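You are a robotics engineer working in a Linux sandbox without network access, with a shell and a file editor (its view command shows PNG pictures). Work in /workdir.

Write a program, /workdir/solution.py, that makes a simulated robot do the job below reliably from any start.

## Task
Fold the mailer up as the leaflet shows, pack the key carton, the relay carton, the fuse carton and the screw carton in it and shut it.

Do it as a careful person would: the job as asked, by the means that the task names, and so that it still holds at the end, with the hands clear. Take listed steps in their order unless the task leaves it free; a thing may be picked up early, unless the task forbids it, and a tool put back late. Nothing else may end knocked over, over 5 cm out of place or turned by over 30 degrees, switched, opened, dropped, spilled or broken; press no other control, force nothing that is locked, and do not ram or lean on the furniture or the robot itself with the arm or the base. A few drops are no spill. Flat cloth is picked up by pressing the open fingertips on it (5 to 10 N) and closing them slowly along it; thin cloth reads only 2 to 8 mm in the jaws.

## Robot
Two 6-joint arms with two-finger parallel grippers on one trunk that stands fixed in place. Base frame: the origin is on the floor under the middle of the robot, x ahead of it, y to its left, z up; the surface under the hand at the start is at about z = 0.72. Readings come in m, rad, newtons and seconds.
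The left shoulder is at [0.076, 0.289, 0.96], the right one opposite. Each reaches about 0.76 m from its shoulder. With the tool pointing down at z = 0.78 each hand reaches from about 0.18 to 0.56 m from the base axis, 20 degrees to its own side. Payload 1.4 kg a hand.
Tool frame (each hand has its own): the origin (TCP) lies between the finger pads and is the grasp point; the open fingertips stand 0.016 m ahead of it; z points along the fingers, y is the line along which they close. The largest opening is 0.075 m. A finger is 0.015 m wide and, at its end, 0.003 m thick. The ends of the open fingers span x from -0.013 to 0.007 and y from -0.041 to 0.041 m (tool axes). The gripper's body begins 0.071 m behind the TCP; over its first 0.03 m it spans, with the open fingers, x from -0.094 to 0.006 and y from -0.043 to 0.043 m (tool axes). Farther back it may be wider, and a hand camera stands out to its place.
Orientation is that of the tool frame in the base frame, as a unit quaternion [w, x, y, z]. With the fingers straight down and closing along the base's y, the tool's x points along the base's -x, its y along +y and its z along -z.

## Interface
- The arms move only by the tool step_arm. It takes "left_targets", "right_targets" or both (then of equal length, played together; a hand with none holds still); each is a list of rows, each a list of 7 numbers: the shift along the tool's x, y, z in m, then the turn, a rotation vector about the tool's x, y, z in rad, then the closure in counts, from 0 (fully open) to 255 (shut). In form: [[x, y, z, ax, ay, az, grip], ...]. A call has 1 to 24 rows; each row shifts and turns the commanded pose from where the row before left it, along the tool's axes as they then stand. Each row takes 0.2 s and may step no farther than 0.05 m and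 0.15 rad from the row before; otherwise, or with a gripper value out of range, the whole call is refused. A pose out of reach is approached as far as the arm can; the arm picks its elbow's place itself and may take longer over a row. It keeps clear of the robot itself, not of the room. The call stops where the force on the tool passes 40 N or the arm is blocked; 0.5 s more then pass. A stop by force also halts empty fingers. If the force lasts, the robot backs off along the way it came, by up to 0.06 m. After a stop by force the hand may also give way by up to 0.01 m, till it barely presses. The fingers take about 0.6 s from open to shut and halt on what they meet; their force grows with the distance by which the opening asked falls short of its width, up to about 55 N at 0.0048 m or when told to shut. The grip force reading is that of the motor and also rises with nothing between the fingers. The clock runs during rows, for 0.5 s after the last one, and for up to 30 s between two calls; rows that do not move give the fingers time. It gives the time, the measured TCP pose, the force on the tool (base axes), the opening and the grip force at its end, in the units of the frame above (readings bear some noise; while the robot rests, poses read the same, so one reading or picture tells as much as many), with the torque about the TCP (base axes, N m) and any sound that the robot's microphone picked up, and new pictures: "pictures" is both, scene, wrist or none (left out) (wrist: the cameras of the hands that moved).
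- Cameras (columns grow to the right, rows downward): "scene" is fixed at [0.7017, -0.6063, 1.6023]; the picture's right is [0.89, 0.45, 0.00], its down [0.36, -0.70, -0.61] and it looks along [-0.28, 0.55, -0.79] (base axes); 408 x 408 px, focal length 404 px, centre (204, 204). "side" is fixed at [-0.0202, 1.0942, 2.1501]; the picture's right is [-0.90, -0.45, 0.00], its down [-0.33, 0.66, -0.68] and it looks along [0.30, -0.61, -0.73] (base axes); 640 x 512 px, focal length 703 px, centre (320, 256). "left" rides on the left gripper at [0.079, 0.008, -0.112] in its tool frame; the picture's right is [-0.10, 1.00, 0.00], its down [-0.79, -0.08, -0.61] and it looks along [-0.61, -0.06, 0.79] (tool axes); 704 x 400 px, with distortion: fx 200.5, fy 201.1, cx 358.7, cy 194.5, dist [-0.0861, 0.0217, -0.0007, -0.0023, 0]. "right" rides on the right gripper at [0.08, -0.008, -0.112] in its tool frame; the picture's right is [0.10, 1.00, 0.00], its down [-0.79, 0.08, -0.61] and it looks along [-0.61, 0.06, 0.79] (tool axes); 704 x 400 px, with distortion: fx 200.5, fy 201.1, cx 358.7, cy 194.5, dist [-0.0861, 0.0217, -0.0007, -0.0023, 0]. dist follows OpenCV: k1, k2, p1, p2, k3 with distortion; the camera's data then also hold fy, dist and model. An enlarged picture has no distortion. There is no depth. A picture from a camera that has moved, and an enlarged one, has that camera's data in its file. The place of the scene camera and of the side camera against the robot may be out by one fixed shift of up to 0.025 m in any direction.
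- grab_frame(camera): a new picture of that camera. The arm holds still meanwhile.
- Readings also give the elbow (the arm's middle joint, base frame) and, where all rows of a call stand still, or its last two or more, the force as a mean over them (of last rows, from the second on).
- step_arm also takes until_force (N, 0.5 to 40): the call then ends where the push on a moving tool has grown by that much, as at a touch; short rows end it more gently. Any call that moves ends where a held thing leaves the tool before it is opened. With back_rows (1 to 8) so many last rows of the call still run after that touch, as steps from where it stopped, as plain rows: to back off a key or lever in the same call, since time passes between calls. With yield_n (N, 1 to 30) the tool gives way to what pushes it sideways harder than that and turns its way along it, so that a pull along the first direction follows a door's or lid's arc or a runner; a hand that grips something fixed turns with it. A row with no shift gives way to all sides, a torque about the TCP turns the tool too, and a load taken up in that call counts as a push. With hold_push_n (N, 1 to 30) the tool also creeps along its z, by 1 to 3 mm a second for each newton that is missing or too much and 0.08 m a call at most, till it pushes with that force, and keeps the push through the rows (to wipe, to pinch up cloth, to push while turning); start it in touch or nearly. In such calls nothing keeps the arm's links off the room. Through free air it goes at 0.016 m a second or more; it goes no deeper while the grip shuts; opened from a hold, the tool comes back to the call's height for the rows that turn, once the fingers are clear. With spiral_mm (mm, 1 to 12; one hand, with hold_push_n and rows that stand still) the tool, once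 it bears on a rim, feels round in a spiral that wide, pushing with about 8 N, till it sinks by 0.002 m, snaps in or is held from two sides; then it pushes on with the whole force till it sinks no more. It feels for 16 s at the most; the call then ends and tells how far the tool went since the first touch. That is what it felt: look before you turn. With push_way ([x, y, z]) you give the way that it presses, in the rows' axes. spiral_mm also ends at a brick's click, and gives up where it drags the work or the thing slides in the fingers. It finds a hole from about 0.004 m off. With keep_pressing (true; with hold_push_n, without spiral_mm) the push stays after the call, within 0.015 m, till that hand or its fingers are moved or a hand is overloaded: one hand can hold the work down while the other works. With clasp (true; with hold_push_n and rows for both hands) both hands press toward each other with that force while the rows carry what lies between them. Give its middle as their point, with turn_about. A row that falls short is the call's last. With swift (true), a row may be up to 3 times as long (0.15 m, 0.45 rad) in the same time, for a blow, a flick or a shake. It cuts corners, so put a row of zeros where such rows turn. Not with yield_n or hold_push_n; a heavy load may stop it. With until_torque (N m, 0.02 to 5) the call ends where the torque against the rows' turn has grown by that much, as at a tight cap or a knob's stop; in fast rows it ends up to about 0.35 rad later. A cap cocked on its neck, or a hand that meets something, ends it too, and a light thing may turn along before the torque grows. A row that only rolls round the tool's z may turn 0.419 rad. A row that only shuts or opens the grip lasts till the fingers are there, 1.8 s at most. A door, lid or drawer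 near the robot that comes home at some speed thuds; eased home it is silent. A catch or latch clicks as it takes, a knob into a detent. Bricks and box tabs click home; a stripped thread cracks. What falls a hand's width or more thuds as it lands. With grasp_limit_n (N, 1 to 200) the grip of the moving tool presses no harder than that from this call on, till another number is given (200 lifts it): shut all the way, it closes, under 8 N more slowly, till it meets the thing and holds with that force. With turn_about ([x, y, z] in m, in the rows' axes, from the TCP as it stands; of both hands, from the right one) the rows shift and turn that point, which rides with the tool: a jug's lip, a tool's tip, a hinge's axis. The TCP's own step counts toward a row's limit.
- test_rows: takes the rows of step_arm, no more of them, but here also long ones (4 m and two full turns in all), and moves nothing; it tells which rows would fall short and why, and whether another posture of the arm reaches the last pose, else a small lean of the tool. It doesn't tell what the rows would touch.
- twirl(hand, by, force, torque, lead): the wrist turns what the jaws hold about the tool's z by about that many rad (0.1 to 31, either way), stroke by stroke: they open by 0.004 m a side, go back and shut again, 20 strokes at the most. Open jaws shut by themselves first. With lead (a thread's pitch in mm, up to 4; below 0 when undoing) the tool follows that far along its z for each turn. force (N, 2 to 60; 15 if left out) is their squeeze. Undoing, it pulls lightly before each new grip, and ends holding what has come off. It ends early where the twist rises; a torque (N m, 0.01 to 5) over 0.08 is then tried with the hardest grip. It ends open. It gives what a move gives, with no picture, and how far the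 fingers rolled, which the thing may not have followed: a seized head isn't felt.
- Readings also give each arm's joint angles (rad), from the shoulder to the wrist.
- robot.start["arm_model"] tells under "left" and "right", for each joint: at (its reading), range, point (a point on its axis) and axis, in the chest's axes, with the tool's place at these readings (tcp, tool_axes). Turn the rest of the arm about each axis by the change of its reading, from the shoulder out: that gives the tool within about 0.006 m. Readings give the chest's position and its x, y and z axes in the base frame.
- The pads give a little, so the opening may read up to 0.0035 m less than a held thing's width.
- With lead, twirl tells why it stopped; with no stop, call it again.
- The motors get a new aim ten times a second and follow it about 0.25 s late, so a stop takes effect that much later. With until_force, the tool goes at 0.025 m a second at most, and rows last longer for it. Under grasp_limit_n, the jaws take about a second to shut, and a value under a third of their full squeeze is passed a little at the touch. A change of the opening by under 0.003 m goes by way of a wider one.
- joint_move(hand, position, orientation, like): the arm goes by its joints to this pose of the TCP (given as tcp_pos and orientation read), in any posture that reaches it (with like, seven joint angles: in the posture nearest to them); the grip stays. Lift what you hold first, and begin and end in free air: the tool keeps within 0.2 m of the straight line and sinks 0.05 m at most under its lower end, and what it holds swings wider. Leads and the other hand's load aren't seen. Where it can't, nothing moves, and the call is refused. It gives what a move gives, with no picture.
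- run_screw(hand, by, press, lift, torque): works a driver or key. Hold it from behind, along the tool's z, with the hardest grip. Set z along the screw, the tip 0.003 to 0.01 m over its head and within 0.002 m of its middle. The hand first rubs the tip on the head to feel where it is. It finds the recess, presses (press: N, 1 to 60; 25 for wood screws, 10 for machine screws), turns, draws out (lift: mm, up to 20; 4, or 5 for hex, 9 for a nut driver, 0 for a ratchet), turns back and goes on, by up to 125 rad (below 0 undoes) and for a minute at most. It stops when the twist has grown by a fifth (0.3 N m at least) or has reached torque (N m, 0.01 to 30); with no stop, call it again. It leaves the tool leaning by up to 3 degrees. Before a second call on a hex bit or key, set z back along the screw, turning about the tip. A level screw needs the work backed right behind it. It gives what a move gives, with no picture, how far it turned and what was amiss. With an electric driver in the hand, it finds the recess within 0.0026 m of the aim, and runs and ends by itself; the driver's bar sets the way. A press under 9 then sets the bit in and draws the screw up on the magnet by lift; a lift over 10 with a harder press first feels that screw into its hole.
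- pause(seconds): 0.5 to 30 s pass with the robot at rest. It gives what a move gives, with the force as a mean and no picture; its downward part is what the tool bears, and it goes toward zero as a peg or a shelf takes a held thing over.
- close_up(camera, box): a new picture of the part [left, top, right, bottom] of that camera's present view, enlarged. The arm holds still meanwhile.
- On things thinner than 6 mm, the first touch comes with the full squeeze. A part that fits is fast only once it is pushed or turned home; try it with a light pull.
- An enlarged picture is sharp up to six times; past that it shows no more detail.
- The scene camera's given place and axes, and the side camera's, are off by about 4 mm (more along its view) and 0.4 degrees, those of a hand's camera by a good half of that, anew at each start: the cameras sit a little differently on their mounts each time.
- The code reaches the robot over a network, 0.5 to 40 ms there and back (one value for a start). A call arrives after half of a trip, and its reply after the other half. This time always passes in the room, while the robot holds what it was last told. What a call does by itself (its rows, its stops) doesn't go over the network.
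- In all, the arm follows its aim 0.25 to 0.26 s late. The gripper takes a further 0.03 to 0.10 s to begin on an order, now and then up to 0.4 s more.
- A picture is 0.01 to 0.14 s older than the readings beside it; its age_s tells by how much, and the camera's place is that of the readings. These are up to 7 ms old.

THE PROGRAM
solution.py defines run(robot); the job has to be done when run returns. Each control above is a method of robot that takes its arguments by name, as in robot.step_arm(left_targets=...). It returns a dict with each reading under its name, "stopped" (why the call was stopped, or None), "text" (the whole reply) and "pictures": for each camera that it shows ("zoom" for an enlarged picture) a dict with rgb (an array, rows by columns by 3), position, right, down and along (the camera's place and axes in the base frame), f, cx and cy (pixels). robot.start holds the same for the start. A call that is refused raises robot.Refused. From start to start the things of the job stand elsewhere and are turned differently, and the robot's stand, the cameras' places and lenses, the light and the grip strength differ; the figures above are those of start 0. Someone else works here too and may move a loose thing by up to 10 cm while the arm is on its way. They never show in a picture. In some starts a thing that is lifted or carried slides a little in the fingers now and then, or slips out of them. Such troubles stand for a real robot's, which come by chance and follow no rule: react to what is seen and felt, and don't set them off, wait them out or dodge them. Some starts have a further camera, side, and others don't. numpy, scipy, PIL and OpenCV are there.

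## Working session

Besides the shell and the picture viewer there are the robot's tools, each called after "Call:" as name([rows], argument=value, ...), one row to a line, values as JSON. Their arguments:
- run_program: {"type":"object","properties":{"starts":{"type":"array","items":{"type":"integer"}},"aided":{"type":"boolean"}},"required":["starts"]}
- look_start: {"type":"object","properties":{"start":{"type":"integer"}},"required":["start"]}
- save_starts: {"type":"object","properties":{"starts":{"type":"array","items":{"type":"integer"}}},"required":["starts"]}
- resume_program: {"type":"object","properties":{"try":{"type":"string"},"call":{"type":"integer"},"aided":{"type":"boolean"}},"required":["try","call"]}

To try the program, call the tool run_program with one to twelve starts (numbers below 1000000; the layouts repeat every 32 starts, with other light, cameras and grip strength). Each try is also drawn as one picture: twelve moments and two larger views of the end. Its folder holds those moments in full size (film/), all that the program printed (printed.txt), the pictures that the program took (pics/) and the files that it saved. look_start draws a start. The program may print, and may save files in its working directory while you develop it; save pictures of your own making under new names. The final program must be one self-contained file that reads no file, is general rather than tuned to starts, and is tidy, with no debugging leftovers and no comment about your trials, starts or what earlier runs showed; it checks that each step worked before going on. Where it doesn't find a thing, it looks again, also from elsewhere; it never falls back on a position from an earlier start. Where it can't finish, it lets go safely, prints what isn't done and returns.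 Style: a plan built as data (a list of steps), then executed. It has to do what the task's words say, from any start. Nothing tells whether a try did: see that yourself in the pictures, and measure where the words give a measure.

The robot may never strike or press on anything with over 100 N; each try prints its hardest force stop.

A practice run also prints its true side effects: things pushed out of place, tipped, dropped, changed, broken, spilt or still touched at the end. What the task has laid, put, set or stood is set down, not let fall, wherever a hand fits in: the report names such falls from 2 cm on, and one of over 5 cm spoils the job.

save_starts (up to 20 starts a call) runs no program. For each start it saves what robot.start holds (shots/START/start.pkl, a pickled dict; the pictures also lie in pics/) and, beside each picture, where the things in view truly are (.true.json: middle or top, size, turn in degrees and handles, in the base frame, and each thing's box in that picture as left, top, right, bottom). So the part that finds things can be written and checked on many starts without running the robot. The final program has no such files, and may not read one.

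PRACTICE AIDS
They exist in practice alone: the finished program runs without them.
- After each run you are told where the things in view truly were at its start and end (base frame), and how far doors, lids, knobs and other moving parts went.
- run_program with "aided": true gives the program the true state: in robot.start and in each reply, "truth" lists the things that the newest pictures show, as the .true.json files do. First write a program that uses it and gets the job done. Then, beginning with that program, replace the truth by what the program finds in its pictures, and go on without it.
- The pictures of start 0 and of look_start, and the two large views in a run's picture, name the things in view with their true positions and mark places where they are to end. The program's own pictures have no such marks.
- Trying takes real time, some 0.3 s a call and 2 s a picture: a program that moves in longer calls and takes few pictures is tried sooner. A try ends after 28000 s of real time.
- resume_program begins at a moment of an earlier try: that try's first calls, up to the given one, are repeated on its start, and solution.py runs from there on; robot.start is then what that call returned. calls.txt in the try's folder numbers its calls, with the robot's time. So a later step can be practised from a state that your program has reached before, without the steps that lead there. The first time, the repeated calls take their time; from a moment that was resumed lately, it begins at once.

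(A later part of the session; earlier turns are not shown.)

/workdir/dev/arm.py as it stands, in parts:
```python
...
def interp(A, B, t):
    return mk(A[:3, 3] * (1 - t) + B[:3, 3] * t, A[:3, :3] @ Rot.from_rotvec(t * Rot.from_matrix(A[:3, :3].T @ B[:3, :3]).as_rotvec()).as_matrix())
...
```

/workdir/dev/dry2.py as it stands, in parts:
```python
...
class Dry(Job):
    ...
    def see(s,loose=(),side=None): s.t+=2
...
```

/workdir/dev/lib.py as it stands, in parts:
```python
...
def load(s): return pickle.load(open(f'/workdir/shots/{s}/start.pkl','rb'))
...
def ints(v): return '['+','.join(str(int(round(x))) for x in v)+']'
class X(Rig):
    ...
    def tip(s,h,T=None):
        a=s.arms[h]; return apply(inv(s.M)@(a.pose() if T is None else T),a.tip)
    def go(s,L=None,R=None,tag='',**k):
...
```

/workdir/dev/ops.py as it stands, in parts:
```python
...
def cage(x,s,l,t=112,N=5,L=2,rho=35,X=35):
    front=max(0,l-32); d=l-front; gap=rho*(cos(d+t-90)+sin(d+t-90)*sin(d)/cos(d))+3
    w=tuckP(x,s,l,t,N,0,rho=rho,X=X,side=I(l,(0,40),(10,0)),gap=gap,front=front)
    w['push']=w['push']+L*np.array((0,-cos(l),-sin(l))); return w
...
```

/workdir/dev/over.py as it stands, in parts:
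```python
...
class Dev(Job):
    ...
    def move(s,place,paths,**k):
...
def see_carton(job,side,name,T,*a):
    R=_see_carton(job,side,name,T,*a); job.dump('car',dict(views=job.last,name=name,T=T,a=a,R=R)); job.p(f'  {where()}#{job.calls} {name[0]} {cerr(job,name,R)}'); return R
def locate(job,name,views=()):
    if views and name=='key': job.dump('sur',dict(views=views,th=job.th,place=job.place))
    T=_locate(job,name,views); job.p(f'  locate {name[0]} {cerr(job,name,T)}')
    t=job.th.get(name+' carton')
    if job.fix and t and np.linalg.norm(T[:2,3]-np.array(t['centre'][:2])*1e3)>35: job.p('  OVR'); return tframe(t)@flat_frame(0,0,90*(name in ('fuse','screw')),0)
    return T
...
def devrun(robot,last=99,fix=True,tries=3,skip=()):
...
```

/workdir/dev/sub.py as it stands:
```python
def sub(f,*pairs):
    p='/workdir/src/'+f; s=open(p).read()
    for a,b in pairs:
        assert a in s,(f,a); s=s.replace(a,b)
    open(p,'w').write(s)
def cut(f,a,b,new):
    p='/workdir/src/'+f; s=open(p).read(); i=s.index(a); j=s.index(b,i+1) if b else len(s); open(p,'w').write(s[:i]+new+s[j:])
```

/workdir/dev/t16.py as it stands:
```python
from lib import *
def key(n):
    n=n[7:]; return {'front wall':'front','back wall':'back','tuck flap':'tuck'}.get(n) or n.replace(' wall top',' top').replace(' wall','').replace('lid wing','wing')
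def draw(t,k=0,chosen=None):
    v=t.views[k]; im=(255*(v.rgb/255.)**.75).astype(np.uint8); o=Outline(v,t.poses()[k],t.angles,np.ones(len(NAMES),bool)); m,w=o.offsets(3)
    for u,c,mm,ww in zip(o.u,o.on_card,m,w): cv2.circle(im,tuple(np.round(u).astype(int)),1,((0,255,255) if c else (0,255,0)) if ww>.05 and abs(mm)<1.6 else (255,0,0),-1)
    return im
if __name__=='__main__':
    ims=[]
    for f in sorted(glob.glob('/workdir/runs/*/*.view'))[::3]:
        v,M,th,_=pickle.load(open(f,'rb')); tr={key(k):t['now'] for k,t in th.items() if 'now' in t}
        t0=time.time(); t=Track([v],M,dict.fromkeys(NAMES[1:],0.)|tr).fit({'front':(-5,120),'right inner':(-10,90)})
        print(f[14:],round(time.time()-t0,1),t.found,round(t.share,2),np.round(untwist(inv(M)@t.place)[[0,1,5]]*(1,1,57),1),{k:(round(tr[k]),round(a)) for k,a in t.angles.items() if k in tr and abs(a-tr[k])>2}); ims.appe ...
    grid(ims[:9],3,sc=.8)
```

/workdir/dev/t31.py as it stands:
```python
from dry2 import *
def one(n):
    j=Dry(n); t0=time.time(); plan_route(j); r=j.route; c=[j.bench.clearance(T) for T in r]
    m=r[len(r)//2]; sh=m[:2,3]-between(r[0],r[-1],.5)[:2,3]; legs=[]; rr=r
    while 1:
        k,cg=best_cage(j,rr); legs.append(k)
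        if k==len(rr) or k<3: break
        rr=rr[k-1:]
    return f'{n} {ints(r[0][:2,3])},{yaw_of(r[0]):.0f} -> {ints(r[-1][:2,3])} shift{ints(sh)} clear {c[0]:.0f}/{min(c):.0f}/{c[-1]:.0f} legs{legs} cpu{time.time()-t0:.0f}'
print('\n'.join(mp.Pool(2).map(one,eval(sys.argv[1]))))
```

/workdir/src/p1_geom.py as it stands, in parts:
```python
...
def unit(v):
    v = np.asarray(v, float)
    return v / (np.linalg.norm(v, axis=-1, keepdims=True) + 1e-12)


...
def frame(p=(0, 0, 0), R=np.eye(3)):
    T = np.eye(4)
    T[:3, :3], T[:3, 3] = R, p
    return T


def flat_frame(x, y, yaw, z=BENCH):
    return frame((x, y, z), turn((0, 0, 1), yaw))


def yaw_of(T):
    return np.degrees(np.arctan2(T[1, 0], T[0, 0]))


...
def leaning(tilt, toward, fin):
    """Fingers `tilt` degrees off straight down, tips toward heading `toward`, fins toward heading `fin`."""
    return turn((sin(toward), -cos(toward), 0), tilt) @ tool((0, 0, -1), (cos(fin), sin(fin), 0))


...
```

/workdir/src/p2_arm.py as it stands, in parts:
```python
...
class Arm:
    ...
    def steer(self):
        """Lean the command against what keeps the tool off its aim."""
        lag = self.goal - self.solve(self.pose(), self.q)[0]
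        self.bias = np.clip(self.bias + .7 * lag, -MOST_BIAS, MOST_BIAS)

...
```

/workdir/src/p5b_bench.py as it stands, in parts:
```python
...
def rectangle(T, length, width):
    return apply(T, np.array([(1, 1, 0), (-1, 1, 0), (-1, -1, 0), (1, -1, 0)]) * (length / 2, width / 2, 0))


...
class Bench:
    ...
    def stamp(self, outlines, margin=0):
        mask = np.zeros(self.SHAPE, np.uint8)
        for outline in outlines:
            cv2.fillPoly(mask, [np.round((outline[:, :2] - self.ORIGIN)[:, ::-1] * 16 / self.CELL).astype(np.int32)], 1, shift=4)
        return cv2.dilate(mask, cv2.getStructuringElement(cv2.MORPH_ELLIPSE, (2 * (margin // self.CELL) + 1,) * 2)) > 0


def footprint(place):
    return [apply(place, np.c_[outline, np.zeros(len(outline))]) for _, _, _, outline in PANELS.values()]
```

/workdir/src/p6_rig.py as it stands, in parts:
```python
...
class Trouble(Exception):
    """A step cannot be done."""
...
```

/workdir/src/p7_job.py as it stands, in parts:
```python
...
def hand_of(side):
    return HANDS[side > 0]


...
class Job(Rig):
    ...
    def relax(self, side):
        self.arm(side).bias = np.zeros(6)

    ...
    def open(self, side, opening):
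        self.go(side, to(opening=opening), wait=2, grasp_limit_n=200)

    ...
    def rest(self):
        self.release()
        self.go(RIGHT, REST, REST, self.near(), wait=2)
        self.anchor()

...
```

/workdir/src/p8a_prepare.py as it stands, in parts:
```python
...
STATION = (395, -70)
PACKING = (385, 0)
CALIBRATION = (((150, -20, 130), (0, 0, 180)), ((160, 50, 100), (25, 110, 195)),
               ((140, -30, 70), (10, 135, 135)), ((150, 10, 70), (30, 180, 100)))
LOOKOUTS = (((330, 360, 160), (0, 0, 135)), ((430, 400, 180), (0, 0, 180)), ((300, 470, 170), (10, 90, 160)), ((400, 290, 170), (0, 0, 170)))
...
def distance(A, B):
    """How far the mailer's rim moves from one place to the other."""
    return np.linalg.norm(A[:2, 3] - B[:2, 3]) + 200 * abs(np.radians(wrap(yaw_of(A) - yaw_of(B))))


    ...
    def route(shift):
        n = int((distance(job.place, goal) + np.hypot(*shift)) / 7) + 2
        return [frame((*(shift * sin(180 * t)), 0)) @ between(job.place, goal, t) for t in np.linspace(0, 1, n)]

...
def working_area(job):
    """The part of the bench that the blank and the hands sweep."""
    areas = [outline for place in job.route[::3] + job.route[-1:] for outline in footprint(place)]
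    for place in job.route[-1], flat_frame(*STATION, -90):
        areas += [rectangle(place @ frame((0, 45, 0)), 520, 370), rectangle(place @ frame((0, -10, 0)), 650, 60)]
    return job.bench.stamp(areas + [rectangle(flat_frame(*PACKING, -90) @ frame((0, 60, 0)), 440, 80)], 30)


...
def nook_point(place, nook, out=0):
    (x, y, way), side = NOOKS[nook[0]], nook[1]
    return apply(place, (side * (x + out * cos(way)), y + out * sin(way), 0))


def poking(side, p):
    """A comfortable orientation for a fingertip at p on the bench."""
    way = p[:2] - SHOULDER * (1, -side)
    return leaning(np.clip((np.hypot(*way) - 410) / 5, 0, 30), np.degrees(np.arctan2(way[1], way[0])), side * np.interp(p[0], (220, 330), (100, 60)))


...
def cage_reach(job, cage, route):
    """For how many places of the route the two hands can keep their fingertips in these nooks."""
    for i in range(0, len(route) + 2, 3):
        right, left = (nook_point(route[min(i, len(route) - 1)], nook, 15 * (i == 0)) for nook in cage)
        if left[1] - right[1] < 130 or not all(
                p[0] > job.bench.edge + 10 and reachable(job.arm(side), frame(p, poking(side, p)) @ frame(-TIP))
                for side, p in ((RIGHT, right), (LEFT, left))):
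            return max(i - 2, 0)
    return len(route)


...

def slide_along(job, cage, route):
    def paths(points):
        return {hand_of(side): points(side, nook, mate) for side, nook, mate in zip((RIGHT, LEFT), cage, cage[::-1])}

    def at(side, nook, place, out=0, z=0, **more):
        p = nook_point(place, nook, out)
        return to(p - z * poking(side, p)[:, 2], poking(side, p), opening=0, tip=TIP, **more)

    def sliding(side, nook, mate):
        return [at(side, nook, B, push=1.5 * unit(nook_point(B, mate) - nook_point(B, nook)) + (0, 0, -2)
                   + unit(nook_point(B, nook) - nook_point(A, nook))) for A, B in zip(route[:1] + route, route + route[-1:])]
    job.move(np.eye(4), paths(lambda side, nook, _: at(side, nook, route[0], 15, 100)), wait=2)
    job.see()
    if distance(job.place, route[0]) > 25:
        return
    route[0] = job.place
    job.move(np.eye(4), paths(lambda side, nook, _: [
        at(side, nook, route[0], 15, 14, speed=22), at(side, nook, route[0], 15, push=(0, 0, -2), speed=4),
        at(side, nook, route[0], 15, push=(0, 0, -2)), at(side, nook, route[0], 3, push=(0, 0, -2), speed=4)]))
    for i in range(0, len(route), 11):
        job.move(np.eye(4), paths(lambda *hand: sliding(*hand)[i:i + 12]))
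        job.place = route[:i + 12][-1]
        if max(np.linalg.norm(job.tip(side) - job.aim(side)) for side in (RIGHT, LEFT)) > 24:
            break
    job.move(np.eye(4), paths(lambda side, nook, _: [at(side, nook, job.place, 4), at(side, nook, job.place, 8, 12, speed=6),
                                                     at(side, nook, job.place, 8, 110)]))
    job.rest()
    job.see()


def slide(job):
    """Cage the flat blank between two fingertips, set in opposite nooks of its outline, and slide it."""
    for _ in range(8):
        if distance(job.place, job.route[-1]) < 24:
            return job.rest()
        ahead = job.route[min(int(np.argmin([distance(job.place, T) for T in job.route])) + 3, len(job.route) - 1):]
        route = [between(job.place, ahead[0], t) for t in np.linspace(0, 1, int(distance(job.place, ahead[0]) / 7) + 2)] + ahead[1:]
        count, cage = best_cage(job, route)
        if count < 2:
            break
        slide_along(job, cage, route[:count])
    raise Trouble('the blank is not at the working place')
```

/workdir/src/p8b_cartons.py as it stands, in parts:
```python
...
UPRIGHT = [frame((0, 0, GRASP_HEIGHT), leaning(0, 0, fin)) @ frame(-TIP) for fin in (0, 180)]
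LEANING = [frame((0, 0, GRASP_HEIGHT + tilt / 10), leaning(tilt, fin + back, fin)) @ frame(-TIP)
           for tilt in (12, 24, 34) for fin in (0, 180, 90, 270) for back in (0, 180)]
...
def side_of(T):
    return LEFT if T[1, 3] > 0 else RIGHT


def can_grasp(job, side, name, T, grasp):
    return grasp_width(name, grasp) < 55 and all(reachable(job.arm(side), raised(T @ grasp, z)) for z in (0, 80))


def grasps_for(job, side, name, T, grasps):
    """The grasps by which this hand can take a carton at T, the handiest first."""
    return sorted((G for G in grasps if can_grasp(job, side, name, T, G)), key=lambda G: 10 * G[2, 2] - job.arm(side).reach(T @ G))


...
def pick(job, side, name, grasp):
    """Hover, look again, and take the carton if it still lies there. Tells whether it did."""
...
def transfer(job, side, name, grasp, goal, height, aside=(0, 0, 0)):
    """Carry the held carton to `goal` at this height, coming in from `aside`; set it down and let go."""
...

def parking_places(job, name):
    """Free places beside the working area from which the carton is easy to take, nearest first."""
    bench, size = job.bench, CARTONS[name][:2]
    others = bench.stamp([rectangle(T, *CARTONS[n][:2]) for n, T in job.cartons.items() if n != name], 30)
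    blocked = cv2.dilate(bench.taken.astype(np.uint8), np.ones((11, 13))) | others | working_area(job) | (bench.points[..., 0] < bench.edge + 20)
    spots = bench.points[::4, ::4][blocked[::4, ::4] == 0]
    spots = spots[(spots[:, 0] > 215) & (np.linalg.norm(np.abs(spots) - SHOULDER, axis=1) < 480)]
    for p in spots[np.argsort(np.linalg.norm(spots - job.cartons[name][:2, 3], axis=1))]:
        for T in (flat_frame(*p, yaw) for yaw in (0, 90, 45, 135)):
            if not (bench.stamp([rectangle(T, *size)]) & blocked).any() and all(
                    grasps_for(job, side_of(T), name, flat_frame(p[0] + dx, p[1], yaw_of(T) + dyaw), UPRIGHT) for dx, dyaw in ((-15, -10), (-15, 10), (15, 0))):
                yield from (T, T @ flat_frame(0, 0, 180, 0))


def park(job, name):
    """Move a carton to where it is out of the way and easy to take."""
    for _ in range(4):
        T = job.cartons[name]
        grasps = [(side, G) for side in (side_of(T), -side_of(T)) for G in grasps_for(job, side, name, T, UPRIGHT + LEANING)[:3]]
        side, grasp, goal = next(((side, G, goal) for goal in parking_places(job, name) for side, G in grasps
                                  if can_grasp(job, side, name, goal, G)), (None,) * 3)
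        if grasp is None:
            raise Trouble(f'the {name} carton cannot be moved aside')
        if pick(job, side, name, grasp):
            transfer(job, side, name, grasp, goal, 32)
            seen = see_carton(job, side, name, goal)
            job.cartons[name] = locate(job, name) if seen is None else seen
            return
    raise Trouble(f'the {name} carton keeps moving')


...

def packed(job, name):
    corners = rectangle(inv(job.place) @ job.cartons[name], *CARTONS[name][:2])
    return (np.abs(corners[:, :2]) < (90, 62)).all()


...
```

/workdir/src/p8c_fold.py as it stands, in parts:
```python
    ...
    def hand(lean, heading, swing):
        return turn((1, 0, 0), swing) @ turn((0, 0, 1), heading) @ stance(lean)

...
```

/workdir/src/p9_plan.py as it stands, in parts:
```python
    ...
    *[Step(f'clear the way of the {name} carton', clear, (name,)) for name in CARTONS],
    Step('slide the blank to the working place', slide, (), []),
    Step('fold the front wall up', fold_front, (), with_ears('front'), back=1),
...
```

View /workdir/v/a.png

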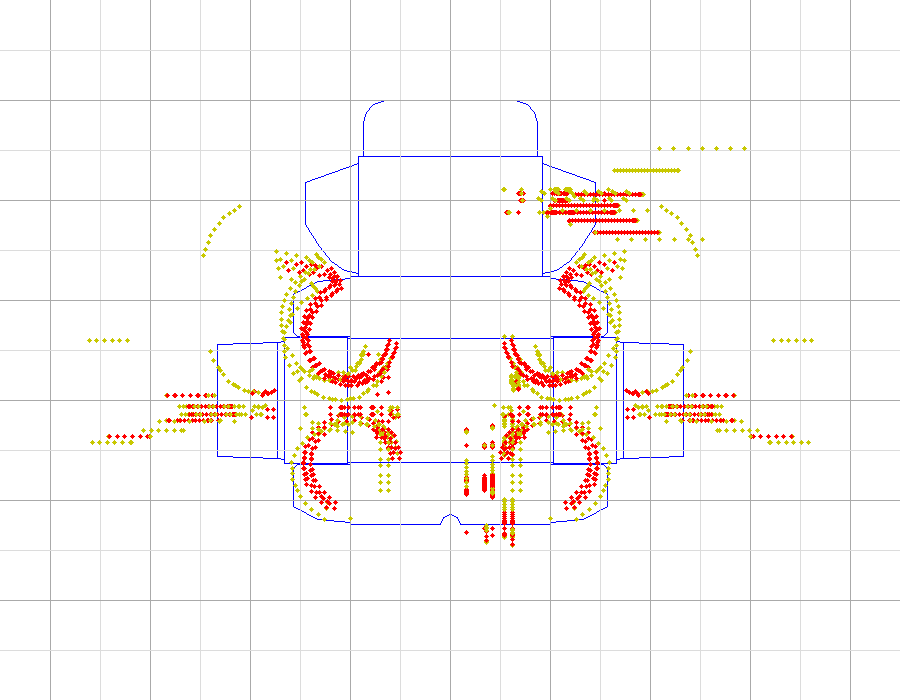

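```bash
cd /workdir/dev; cat sub.py; cat > /tmp/e.py <<'E'
from sub import *
f='../src/p8a_prepare.py'
sub(f,("""        areas += [rectangle(place @ frame((0, 45, 0)), 520, 370), rectangle(place @ frame((0, -10, 0)), 650, 60)]
    return job.bench.stamp(areas + [rectangle(flat_frame(*PACKING, -90) @ frame((0, 60, 0)), 440, 80)], 30)""",
"""        areas += [rectangle(place @ frame((x, y, 0)), length, width) for x, y, length, width in SWEPT]
    return job.bench.stamp(areas, 30)"""),
("PACKING = (385, 0)\n","PACKING = (385, 0)\nSWEPT = ((0, 0, 400, 300), (130, 190, 260, 100), (0, -15, 660, 60))     # middle and size of where the hands go low\n"),
("""    way = p[:2] - SHOULDER * (1, -side)
    return leaning(np.clip((np.hypot(*way) - 410) / 5, 0, 30), np.degrees(np.arctan2(way[1], way[0])), side * np.interp(p[0], (220, 330), (100, 60)))""",
"""    way = p[:2] - SHOULDER * (1, -side)
    x, y = unit(way) * np.clip((np.hypot(*way) - 410) / 5, 0, 30) - (np.interp(p[0], (180, 270), (30, 0)), 0)
    return leaning(np.hypot(x, y), np.degrees(np.arctan2(y, x)), side * np.interp(p[0], (220, 330), (85, 60)))"""),
("p[0] > job.bench.edge + 10 and","p[0] > max(job.bench.edge + 10, 180) and"))
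cut(f,"def slide_along","def slide(job)",'''def slide_along(job, cage, route):
    def paths(points):
        return {hand_of(side): points(side, nook, mate) for side, nook, mate in zip((RIGHT, LEFT), cage, cage[::-1])}

    def at(side, nook, place, out=0, z=0, **more):
        p = nook_point(place, nook, out)
        return to(p - z * poking(side, p)[:, 2], poking(side, p), opening=0, tip=TIP, **more)

    def sliding(side, nook, mate):
        z = np.clip(job.tip(side)[2], -4, 4)
        return [at(side, nook, B, z=z, push=unit(nook_point(B, mate) - nook_point(B, nook)) + (0, 0, -2)
                   + unit(nook_point(B, nook) - nook_point(A, nook))) for A, B in zip([job.place] + stretch, stretch)]
    job.move(np.eye(4), paths(lambda side, nook, _: at(side, nook, route[0], 15, 100)), wait=2)
    job.see()
    if distance(job.place, route[0]) > 25:
        return
    job.move(np.eye(4), paths(lambda side, nook, _: [at(side, nook, job.place, 13, 14, speed=22), at(side, nook, job.place, 13, push=(0, 0, -2), speed=4)]), wait=2)
    for stretch in [[job.place]] + [route[i:i + 5] for i in range(1, len(route), 5)] + [route[-1:]]:
        job.move(np.eye(4), paths(sliding), speed=9)
        job.place = stretch[-1]
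        if max(np.linalg.norm(job.tip(side) - job.aim(side)) for side in (RIGHT, LEFT)) > 35:
            break
        for arm in job.arms.values():
            arm.steer()
    for side in (RIGHT, LEFT):
        job.relax(side)
    job.move(np.eye(4), paths(lambda side, nook, _: [at(side, nook, job.place, 4), at(side, nook, job.place, 8, 12, speed=6),
                                                     at(side, nook, job.place, 8, 110)]))
    job.rest()
    job.see()


''')
f='../src/p8b_cartons.py'
cut(f,"def parking_places","def packed",'''def overlaps(job, name, T, area):
    return (job.bench.stamp([rectangle(T, *CARTONS[name][:2])]) & area).any()


def parking_places(job, name, area, taker, grasps):
    """Free places outside the area, nearest first, from which the hand `taker` can take the carton by one of these grasps."""
    bench = job.bench
    others = bench.stamp([rectangle(T, *CARTONS[n][:2]) for n, T in job.cartons.items() if n != name], 30)
    blocked = cv2.dilate(bench.taken.astype(np.uint8), np.ones((11, 13))) | others | area | (bench.points[..., 0] < bench.edge + 20)
    spots = bench.points[::4, ::4][blocked[::4, ::4] == 0]
    spots = spots[(spots[:, 0] > 215) & (np.linalg.norm(spots - SHOULDER * (1, -taker), axis=1) < (480 if grasps is UPRIGHT else 560))]
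    for p in spots[np.argsort(np.linalg.norm(spots - job.cartons[name][:2, 3], axis=1))]:
        for T in (flat_frame(*p, yaw) for yaw in (0, 90, 45, 135)):
            if not overlaps(job, name, T, blocked) and all(
                    any(can_grasp(job, taker, name, flat_frame(p[0] + dx, p[1], yaw_of(T) + dyaw), G) for G in grasps)
                    for dx, dyaw in ((-15, -10), (-15, 10), (15, 0))):
                yield from (T, T @ flat_frame(0, 0, 180, 0))


def parkings(job, name, area):
    """Ways to move a carton out of the area: to where it is easy to take, else hard to take, else to the other hand."""
    T = job.cartons[name]
    for outside, other, grasps in ((area, 1, UPRIGHT), (area, 1, LEANING), (job.bench.stamp(footprint(job.place), 30), -1, UPRIGHT + LEANING)):
        for side in (side_of(T), -side_of(T)):
            holds = grasps_for(job, side, name, T, UPRIGHT + LEANING)[:3]
            for goal in parking_places(job, name, outside, side * other, grasps) if holds else ():
                yield from ((side, G, goal) for G in holds if can_grasp(job, side, name, goal, G))


def park(job, name, area):
    for _ in range(4):
        side, grasp, goal = next(parkings(job, name, area), (None,) * 3)
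        if grasp is None:
            raise Trouble(f'the {name} carton cannot be moved aside')
        if pick(job, side, name, grasp):
            transfer(job, side, name, grasp, goal, 32)
            seen = see_carton(job, side, name, goal)
            job.cartons[name] = locate(job, name) if seen is None else seen
            return
    raise Trouble(f'the {name} carton keeps moving')


def clear(job, name):
    """Move a carton aside if it lies where the blank or the hands will go."""
    area = working_area(job)
    for _ in range(4):
        if not overlaps(job, name, job.cartons[name], cv2.erode(area.astype(np.uint8), np.ones((5, 5)))):
            return
        park(job, name, area)
    raise Trouble(f'the {name} carton is still in the way')


''')
sub(f,("            park(job, name)\n        elif","            park(job, name, job.bench.stamp([rectangle(job.place, 330, 260)]))\n        elif"))
sub('../src/p9_plan.py',("slide, (), []),","slide, (), [], back=len(CARTONS) + 1),"))
E
python3 /tmp/e.py; python3 - <<'E'
import sys; sys.path.insert(0,'/workdir/dev')
from over import *
st=pickle.load(open('/workdir/runs/091_start76/s31.st','rb')); j=object.__new__(Job); j.__dict__.update(st); t=time.time()
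j.cartons['relay'][1,3]-=60
s,G,g=next(parkings(j,'relay',working_area(j))); print(s,G[2,2],ints(g[:2,3]),time.time()-t)
E
time python3 dry2.py 28 "range(32)"
```

```text
def sub(f,*pairs):
    p='/workdir/src/'+f; s=open(p).read()
    for a,b in pairs:
        assert a in s,(f,a); s=s.replace(a,b)
    open(p,'w').write(s)
def cut(f,a,b,new):
    p='/workdir/src/'+f; s=open(p).read(); i=s.index(a); j=s.index(b,i+1) if b else len(s); open(p,'w').write(s[:i]+new+s[j:])
0 edge222 st[395,-70] k[300,280] t=622 cpu4
1 edge118 st[395,-70] r[480,280] f[480,-420] s[400,-460] t=677 cpu6
2 edge172 st[395,-70] f[520,-380] s[260,-380] t=642 cpu5
3 edge268 st[356,-70] r[420,320] f[480,-380] s[500,-460] t=663 cpu5
4 edge262 st[350,-70] k[420,320] r[520,260] f[520,-380] 8:0.09,lP,start_back:80 t=649 cpu5
5 edge168 st[395,-70] f[380,-460] s[480,-400] t=638 cpu5
6 edge308 st[395,-70] k[520,320] r[440,300] f[480,-380] s[440,-460] t=652 cpu5
7 edge158 st[395,-110] k[400,300] r[240,260] 3:0.08,lP,pick:56 s[280,-420] 9:-0.5,r,fold_back:102 t=667 cpu5
8 edge228 st[395,-150] k[380,300] r[300,380] f[300,-460] s[480,-460] 8:-0.9,r,start_back:80 9:-4.7,r,fold_back:102 t=681 cpu6
9 edge268 st[356,-70] f[320,-460] s[480,-380] t=664 cpu5
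10 edge268 st[356,-70] f[520,-380] s[380,-460] t=649 cpu5
11 edge158 st[395,-70] k[440,300] s[480,-380] t=641 cpu4
12 edge318 st[395,-70] k[500,280] r[380,320] t=642 cpu5
13 edge222 st[395,-70] k[420,300] f[480,-380] t=619 cpu4
14 edge222 st[395,-70] k[460,300] f[520,-380] t=627 cpu5
15 edge226 st[395,-70] k[500,280] f[520,-380] s[460,-440] t=641 cpu5
16 edge178 st[395,-70] k[440,300] f[260,-380] 4:0.07,rP,transfer:76 s[440,-440] t=639 cpu4
17 edge182 st[395,-70] f[360,-460] s[480,-380] t=653 cpu5
18 edge122 st[395,-110] k[380,300] r[260,260] s[300,-480] 9:-0.5,r,fold_back:102 t=682 cpu5
19 edge178 st[395,-70] k[500,280] r[300,260] s[480,-380] t=637 cpu5
20 edge262 st[350,-70] k[500,280] r[380,320] s[500,-460] 8:0.09,lP,start_back:80 t=655 cpu5
21 edge272 st[360,-70] k[480,300] s[520,-380] t=657 cpu5
22 edge178 st[395,-80] k[320,320] r[480,280] f[300,-400] s[480,-400] t=657 cpu5
23 edge212 st[395,-70] k[440,300] r[300,260] t=620 cpu4
24 edge222 st[395,-80] f[280,-400] s[340,-460] t=633 cpu5
25 edge222 st[395,-70] f[300,-380] s[500,-380] t=647 cpu5
26 edge218 st[395,-70] f[480,-380] s[280,-380] t=632 cpu5
27 edge282 st[370,-70] k[480,300] r[360,320] f[340,-460] s[520,-380] t=665 cpu5
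28 edge166 st[395,-70] k[300,280] r[520,260] f[480,-380] s[320,-440] t=656 cpu5
29 edge162 st[395,-70] k[360,300] r[240,260] f[480,280] s[460,-540] t=661 cpu5
30 edge162 st[395,-80] f[400,-460] s[260,-400] 25:0.07,lP,transfer:76 t=659 cpu5
31 edge178 st[395,-70] k[300,280] r[440,300] f[240,-380] t=641 cpu4Traceback (most recent call last):
  File "/tmp/e.py", line 1, in <module>
    from sub import *
ModuleNotFoundError: No module named 'sub'
Traceback (most recent call last):
  File "<stdin>", line 5, in <module>
NameError: name 'parkings' is not defined. Did you mean: 'Warning'?

real	1m19.826s
user	2m36.643s
sys	0m0.453s
```

```bash
cd /workdir/dev; PYTHONPATH=. python3 /tmp/e.py; python3 - <<'E'
import sys; sys.path.insert(0,'/workdir/dev')
from over import *
st=pickle.load(open('/workdir/runs/091_start76/s31.st','rb')); j=object.__new__(Job); j.__dict__.update(st); t=time.time()
j.cartons['relay'][1,3]-=60
s,G,g=next(parkings(j,'relay',working_area(j))); print(s,G[2,2],ints(g[:2,3]),time.time()-t)
E
python3 dry2.py 28 "range(32)" | awk '/\[[a-z]/ || /:/ || /cpu[1-9][0-9]/'; python3 t31.py "[1,5,30,6,12,18,29]"
```

```text
-1 -0.9135454576418577 [520,200] 0.18205714225769043
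4 edge262 st[350,-70] k[420,320] f[520,-380] 8:0.09,lP,start_back:80 t=638 cpu4
7 edge158 st[395,-110] k[460,240] s[300,-420] 9:-0.5,r,fold_back:102 25:0.08,lP,pick:56 t=654 cpu4
8 edge228 st[395,-150] k[460,260] r[280,200] f[300,-460] s[480,-440] 8:-0.9,r,start_back:80 9:-4.7,r,fold_back:102 t=683 cpu5
16 edge178 st[395,-70] k[440,300] f[260,-320] 4:0.07,rP,transfer:76 s[300,-400] t=644 cpu4
18 edge122 st[395,-110] k[460,240] r[280,200] s[300,-480] 9:-0.5,r,fold_back:102 t=689 cpu5
20 edge262 st[350,-70] r[380,320] s[500,-460] 8:0.09,lP,start_back:80 t=643 cpu4
30 edge162 st[395,-80] f[400,-460] s[240,-340] 25:0.07,lP,transfer:76 t=675 cpu5
1 [371,-68],26 -> [395,-70] shift[-30,-60] clear 90/45/45 legs[22, 51] cpu1
5 [450,-71],13 -> [395,-70] shift[-60,-60] clear 60/47/65 legs[73] cpu1
30 [455,-141],12 -> [395,-80] shift[-60,-90] clear 38/20/20 legs[80] cpu1
6 [478,12],-132 -> [395,-70] shift[0,0] clear 95/90/90 legs[39] cpu1
12 [471,-148],-122 -> [395,-70] shift[0,0] clear 135/96/96 legs[31, 3] cpu0
18 [308,-212],-132 -> [395,-110] shift[1,1] clear 139/20/20 legs[42] cpu1
29 [379,-306],-109 -> [395,-70] shift[0,0] clear 25/25/45 legs[45] cpu1
```

```bash
cd /workdir; cat > solution.py <<'E'
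import sys; sys.path.insert(0,'/workdir/dev')
from over import *
def run(robot): devrun(robot,fix=False,tries=3)
E
```

```text
(no output)
```

Call:
run_program(starts=[97,37,62,108,74,79,53,93,82,70,71,54], aided=true)

```text
start 97: the program ran to its end; ended at 240 s after 144 calls; force stops 0; side effects: none; picture: runs/092_start97/film.png
truly, at the start (base frame, m): mailer middle [0.371, -0.068, 0.721], turned 26.0 degrees; key carton middle [0.3, 0.309, 0.728], turned -125.0 degrees; mailer inside top [0.37, -0.064, 0.723], turned 26.0 degrees; relay carton middle [0.448, 0.264, 0.73], turned 140.0 degrees; fuse carton middle [0.485, -0.236, 0.728], turned 113.0 degrees; screw carton middle [0.416, -0.372, 0.728], turned 98.0 degrees; mailer right lid wing middle [0.395, 0.149, 0.721], turned to 0.0 degrees (shut 90.0, open 0.0); mailer lid middle [0.292, 0.098, 0.721], turned to -0.0 degrees (shut 90.0, open 0.0); mailer tuck flap middle [0.254, 0.177, 0.721], turned to -0.0 degrees (shut 90.0, open 0.0); mailer right back ear middle [0.447, 0.07, 0.721], turned to 0.0 degrees (shut 90.0, open 0.0); mailer back wall middle [0.331, 0.016, 0.721], turned to -0.0 degrees (shut 90.0, open 0.0); mailer left outer wall middle [0.25, -0.126, 0.721], turned to 0.0 degrees (shut 90.0, open 0.0); mailer left front ear middle [0.296, -0.206, 0.721], turned to -0.0 degrees (shut 90.0, open 0.0); mailer left wall top middle [0.218, -0.142, 0.721], turned to 0.0 degrees (shut 90.0, open 0.0); mailer left lid wing middle [0.187, 0.049, 0.721], turned to 0.0 degrees (shut 90.0, open 0.0); mailer right outer wall middle [0.493, -0.01, 0.721], turned to 0.0 degrees (shut 90.0, open 0.0)
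truly, at the end (base frame, m): mailer middle [0.393, -0.075, 0.722], turned -89.0 degrees; key carton middle [0.3, 0.309, 0.728], turned -125.0 degrees; mailer inside top [0.397, -0.075, 0.723], turned -89.0 degrees; relay carton middle [0.462, 0.282, 0.73], turned 137.0 degrees; fuse carton middle [0.505, -0.387, 0.728], turned -179.0 degrees; screw carton middle [0.42, -0.461, 0.728], turned 90.0 degrees; mailer left inner wall middle [0.389, 0.13, 0.722], turned to 0.1 degrees (shut 90.0, open 0.0); mailer right inner wall middle [0.397, -0.279, 0.722], turned to 0.0 degrees (shut 90.0, open 0.0); mailer left wall top middle [0.39, 0.095, 0.722], turned to -0.0 degrees (shut 90.0, open 0.0); mailer right wall top middle [0.396, -0.244, 0.722], turned to 0.0 degrees (shut 90.0, open 0.0); mailer left outer wall middle [0.391, 0.06, 0.722], turned to 0.0 degrees (shut 90.0, open 0.0); mailer right outer wall middle [0.396, -0.21, 0.722], turned to 0.1 degrees (shut 90.0, open 0.0); mailer right front ear middle [0.304, -0.204, 0.724], turned to 0.0 degrees (shut 90.0, open 0.0); mailer left front ear middle [0.299, 0.051, 0.724], turned to 0.0 degrees (shut 90.0, open 0.0); mailer left back ear middle [0.483, 0.054, 0.722], turned to 0.0 degrees (shut 90.0, open 0.0); mailer right back ear middle [0.487, -0.2, 0.722], turned to 0.2 degrees (shut 90.0, open 0.0)
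truly, parts that move: mailer right lid wing turns from 90 (shut) to 0 (open) degrees: 0 at the start, 0 to 0 on the way, 0 at the end; mailer lid turns from 90 (shut) to 0 (open) degrees: -0 at the start, -0 to -0 on the way, 0 at the end; mailer tuck flap turns from 90 (shut) to 0 (open) degrees: -0 at the start, -0 to 0.1 on the way, 0.1 at the end; mailer right back ear turns from 90 (shut) to 0 (open) degrees: 0 at the start, 0 to 0.2 on the way, 0.2 at the end; mailer back wall turns from 90 (shut) to 0 (open) degrees: -0 at the start, -0 to -0 on the way, 0 at the end; mailer left outer wall turns from 90 (shut) to 0 (open) degrees: 0 at the start, 0 to 0 on the way, 0 at the end; mailer left front ear turns from 90 (shut) to 0 (open) degrees: -0 at the start, -0 to -0 on the way, 0 at the end; mailer left wall top turns from 90 (shut) to 0 (open) degrees: 0 at the start, -0.1 to 0.2 on the way, -0 at the end
Could not fold the front wall up: the edge slipped from the fingers
Could not fold the front wall up: the edge slipped from the fingers
Could not fold the front wall up: the edge slipped from the fingers

start 37: the program ran to its end; ended at 868 s after 432 calls; force stops 1, the hardest at 40 N; side effects: none; picture: runs/092_start37/film.png
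truly, at the start (base frame, m): mailer middle [0.45, -0.071, 0.721], turned 13.0 degrees; key carton middle [0.309, 0.294, 0.728], turned 22.0 degrees; mailer inside top [0.449, -0.067, 0.723], turned 13.0 degrees; relay carton middle [0.504, 0.346, 0.73], turned 106.0 degrees; fuse carton middle [0.38, -0.411, 0.728], turned 61.0 degrees; screw carton middle [0.438, -0.315, 0.728], turned -149.0 degrees; mailer lid middle [0.408, 0.109, 0.721], turned to -0.0 degrees (shut 90.0, open 0.0); mailer tuck flap middle [0.388, 0.194, 0.721], turned to -0.0 degrees (shut 90.0, open 0.0); mailer left lid wing middle [0.295, 0.083, 0.721], turned to 0.0 degrees (shut 90.0, open 0.0); mailer back wall middle [0.429, 0.02, 0.721], turned to -0.0 degrees (shut 90.0, open 0.0); mailer right lid wing middle [0.52, 0.136, 0.721], turned to 0.0 degrees (shut 90.0, open 0.0); mailer left back ear middle [0.305, -0.011, 0.721], turned to 0.0 degrees (shut 90.0, open 0.0); mailer left wall top middle [0.285, -0.11, 0.721], turned to 0.0 degrees (shut 90.0, open 0.0); mailer left front ear middle [0.347, -0.189, 0.721], turned to -0.0 degrees (shut 90.0, open 0.0); mailer left inner wall middle [0.251, -0.118, 0.721], turned to 0.0 degrees (shut 90.0, open 0.0); mailer left outer wall middle [0.319, -0.102, 0.721], turned to 0.0 degrees (shut 90.0, open 0.0)
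truly, at the end (base frame, m): mailer middle [0.387, 0.003, 0.721], turned -89.0 degrees; key carton middle [0.427, 0.004, 0.731], turned -87.0 degrees; mailer inside top [0.391, 0.003, 0.723], turned -89.0 degrees; mailer right wall top middle [0.389, -0.097, 0.784], turned to 92.5 degrees (shut 90.0, open 0.0); mailer left wall top middle [0.385, 0.103, 0.784], turned to 92.0 degrees (shut 90.0, open 0.0); mailer left front ear middle [0.35, 0.102, 0.753], turned to 89.6 degrees (shut 90.0, open 0.0); mailer right outer wall middle [0.389, -0.101, 0.753], turned to 89.6 degrees (shut 90.0, open 0.0); mailer right front ear middle [0.353, -0.098, 0.753], turned to 89.5 degrees (shut 90.0, open 0.0); mailer left outer wall middle [0.385, 0.106, 0.753], turned to 89.6 degrees (shut 90.0, open 0.0); mailer right inner wall middle [0.388, -0.094, 0.753], turned to 86.9 degrees (shut 90.0, open 0.0); mailer left inner wall middle [0.385, 0.099, 0.753], turned to 87.3 degrees (shut 90.0, open 0.0); mailer right lid wing middle [0.389, -0.087, 0.759], turned to 95.0 degrees (shut 90.0, open 0.0); mailer left lid wing middle [0.385, 0.089, 0.759], turned to 103.2 degrees (shut 90.0, open 0.0); mailer right back ear middle [0.422, -0.097, 0.751], turned to 89.6 degrees (shut 90.0, open 0.0); mailer left back ear middle [0.418, 0.103, 0.751], turned to 89.6 degrees (shut 90.0, open 0.0); mailer lid middle [0.387, 0.003, 0.782], turned to 91.0 degrees (shut 90.0, open 0.0)
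truly, parts that move: mailer lid turns from 90 (shut) to 0 (open) degrees: -0 at the start, -12.9 to 91 on the way, 91 at the end; mailer tuck flap turns from 90 (shut) to 0 (open) degrees: -0 at the start, -0 to 115.2 on the way, 88.6 at the end; mailer left lid wing turns from 90 (shut) to 0 (open) degrees: 0 at the start, 0 to 172 on the way, 103.2 at the end; mailer back wall turns from 90 (shut) to 0 (open) degrees: -0 at the start, -0.1 to 160.8 on the way, 90.9 at the end; mailer right lid wing turns from 90 (shut) to 0 (open) degrees: 0 at the start, -18.5 to 172 on the way, 95 at the end; mailer left back ear turns from 90 (shut) to 0 (open) degrees: 0 at the start, -44.6 to 166.5 on the way, 89.6 at the end; mailer left wall top turns from 90 (shut) to 0 (open) degrees: 0 at the start, -0.8 to 98.2 on the way, 92 at the end; mailer left front ear turns from 90 (shut) to 0 (open) degrees: -0 at the start, -76 to 172 on the way, 89.6 at the end
Could not bend the left side flap up: stopped in row 4 (left hand): the force on the tool passed its limit at 40 N (the readings are from after the stop); the commanded pose is now the measured one

start 62: the program ran to its end; ended at 300 s after 176 calls; force stops 1, the hardest at 40 N; side effects: none; picture: runs/092_start62/film.png
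truly, at the start (base frame, m): mailer middle [0.455, -0.141, 0.721], turned 12.0 degrees; key carton middle [0.44, 0.34, 0.728], turned 25.0 degrees; mailer inside top [0.454, -0.137, 0.723], turned 12.0 degrees; relay carton middle [0.248, 0.287, 0.73], turned -4.0 degrees; fuse carton middle [0.397, -0.369, 0.728], turned -143.0 degrees; screw carton middle [0.254, -0.314, 0.728], turned -155.0 degrees; mailer left lid wing middle [0.304, 0.017, 0.721], turned to 0.0 degrees (shut 90.0, open 0.0); mailer left back ear middle [0.311, -0.077, 0.721], turned to 0.0 degrees (shut 90.0, open 0.0); mailer lid middle [0.417, 0.04, 0.721], turned to -0.0 degrees (shut 90.0, open 0.0); mailer tuck flap middle [0.4, 0.126, 0.721], turned to -0.0 degrees (shut 90.0, open 0.0); mailer left front ear middle [0.348, -0.256, 0.721], turned to -0.0 degrees (shut 90.0, open 0.0); mailer left wall top middle [0.288, -0.175, 0.721], turned to 0.0 degrees (shut 90.0, open 0.0); mailer back wall middle [0.436, -0.05, 0.721], turned to -0.0 degrees (shut 90.0, open 0.0); mailer left outer wall middle [0.322, -0.168, 0.721], turned to 0.0 degrees (shut 90.0, open 0.0); mailer left inner wall middle [0.255, -0.182, 0.721], turned to 0.0 degrees (shut 90.0, open 0.0); mailer front wall middle [0.473, -0.232, 0.721], turned to 0.0 degrees (shut 90.0, open 0.0)
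truly, at the end (base frame, m): mailer middle [0.412, -0.086, 0.721], turned -86.0 degrees; key carton middle [0.44, 0.34, 0.728], turned 25.0 degrees; mailer inside top [0.416, -0.086, 0.723], turned -86.0 degrees; relay carton middle [0.248, 0.287, 0.73], turned -4.0 degrees; fuse carton middle [0.386, -0.452, 0.728], turned 179.0 degrees; screw carton middle [0.247, -0.364, 0.728], turned 180.0 degrees; mailer left inner wall middle [0.396, 0.117, 0.722], turned to -0.0 degrees (shut 90.0, open 0.0); mailer left wall top middle [0.399, 0.083, 0.722], turned to -0.0 degrees (shut 90.0, open 0.0); mailer right inner wall middle [0.427, -0.29, 0.722], turned to 0.0 degrees (shut 90.0, open 0.0); mailer right wall top middle [0.425, -0.256, 0.722], turned to 0.1 degrees (shut 90.0, open 0.0); mailer left outer wall middle [0.401, 0.048, 0.722], turned to 0.0 degrees (shut 90.0, open 0.0); mailer right outer wall middle [0.422, -0.221, 0.722], turned to 0.1 degrees (shut 90.0, open 0.0); mailer right front ear middle [0.33, -0.22, 0.725], turned to 0.6 degrees (shut 90.0, open 0.0); mailer left front ear middle [0.311, 0.034, 0.724], turned to 0.1 degrees (shut 90.0, open 0.0); mailer left back ear middle [0.494, 0.048, 0.722], turned to 0.2 degrees (shut 90.0, open 0.0); mailer right back ear middle [0.513, -0.206, 0.722], turned to 0.0 degrees (shut 90.0, open 0.0)
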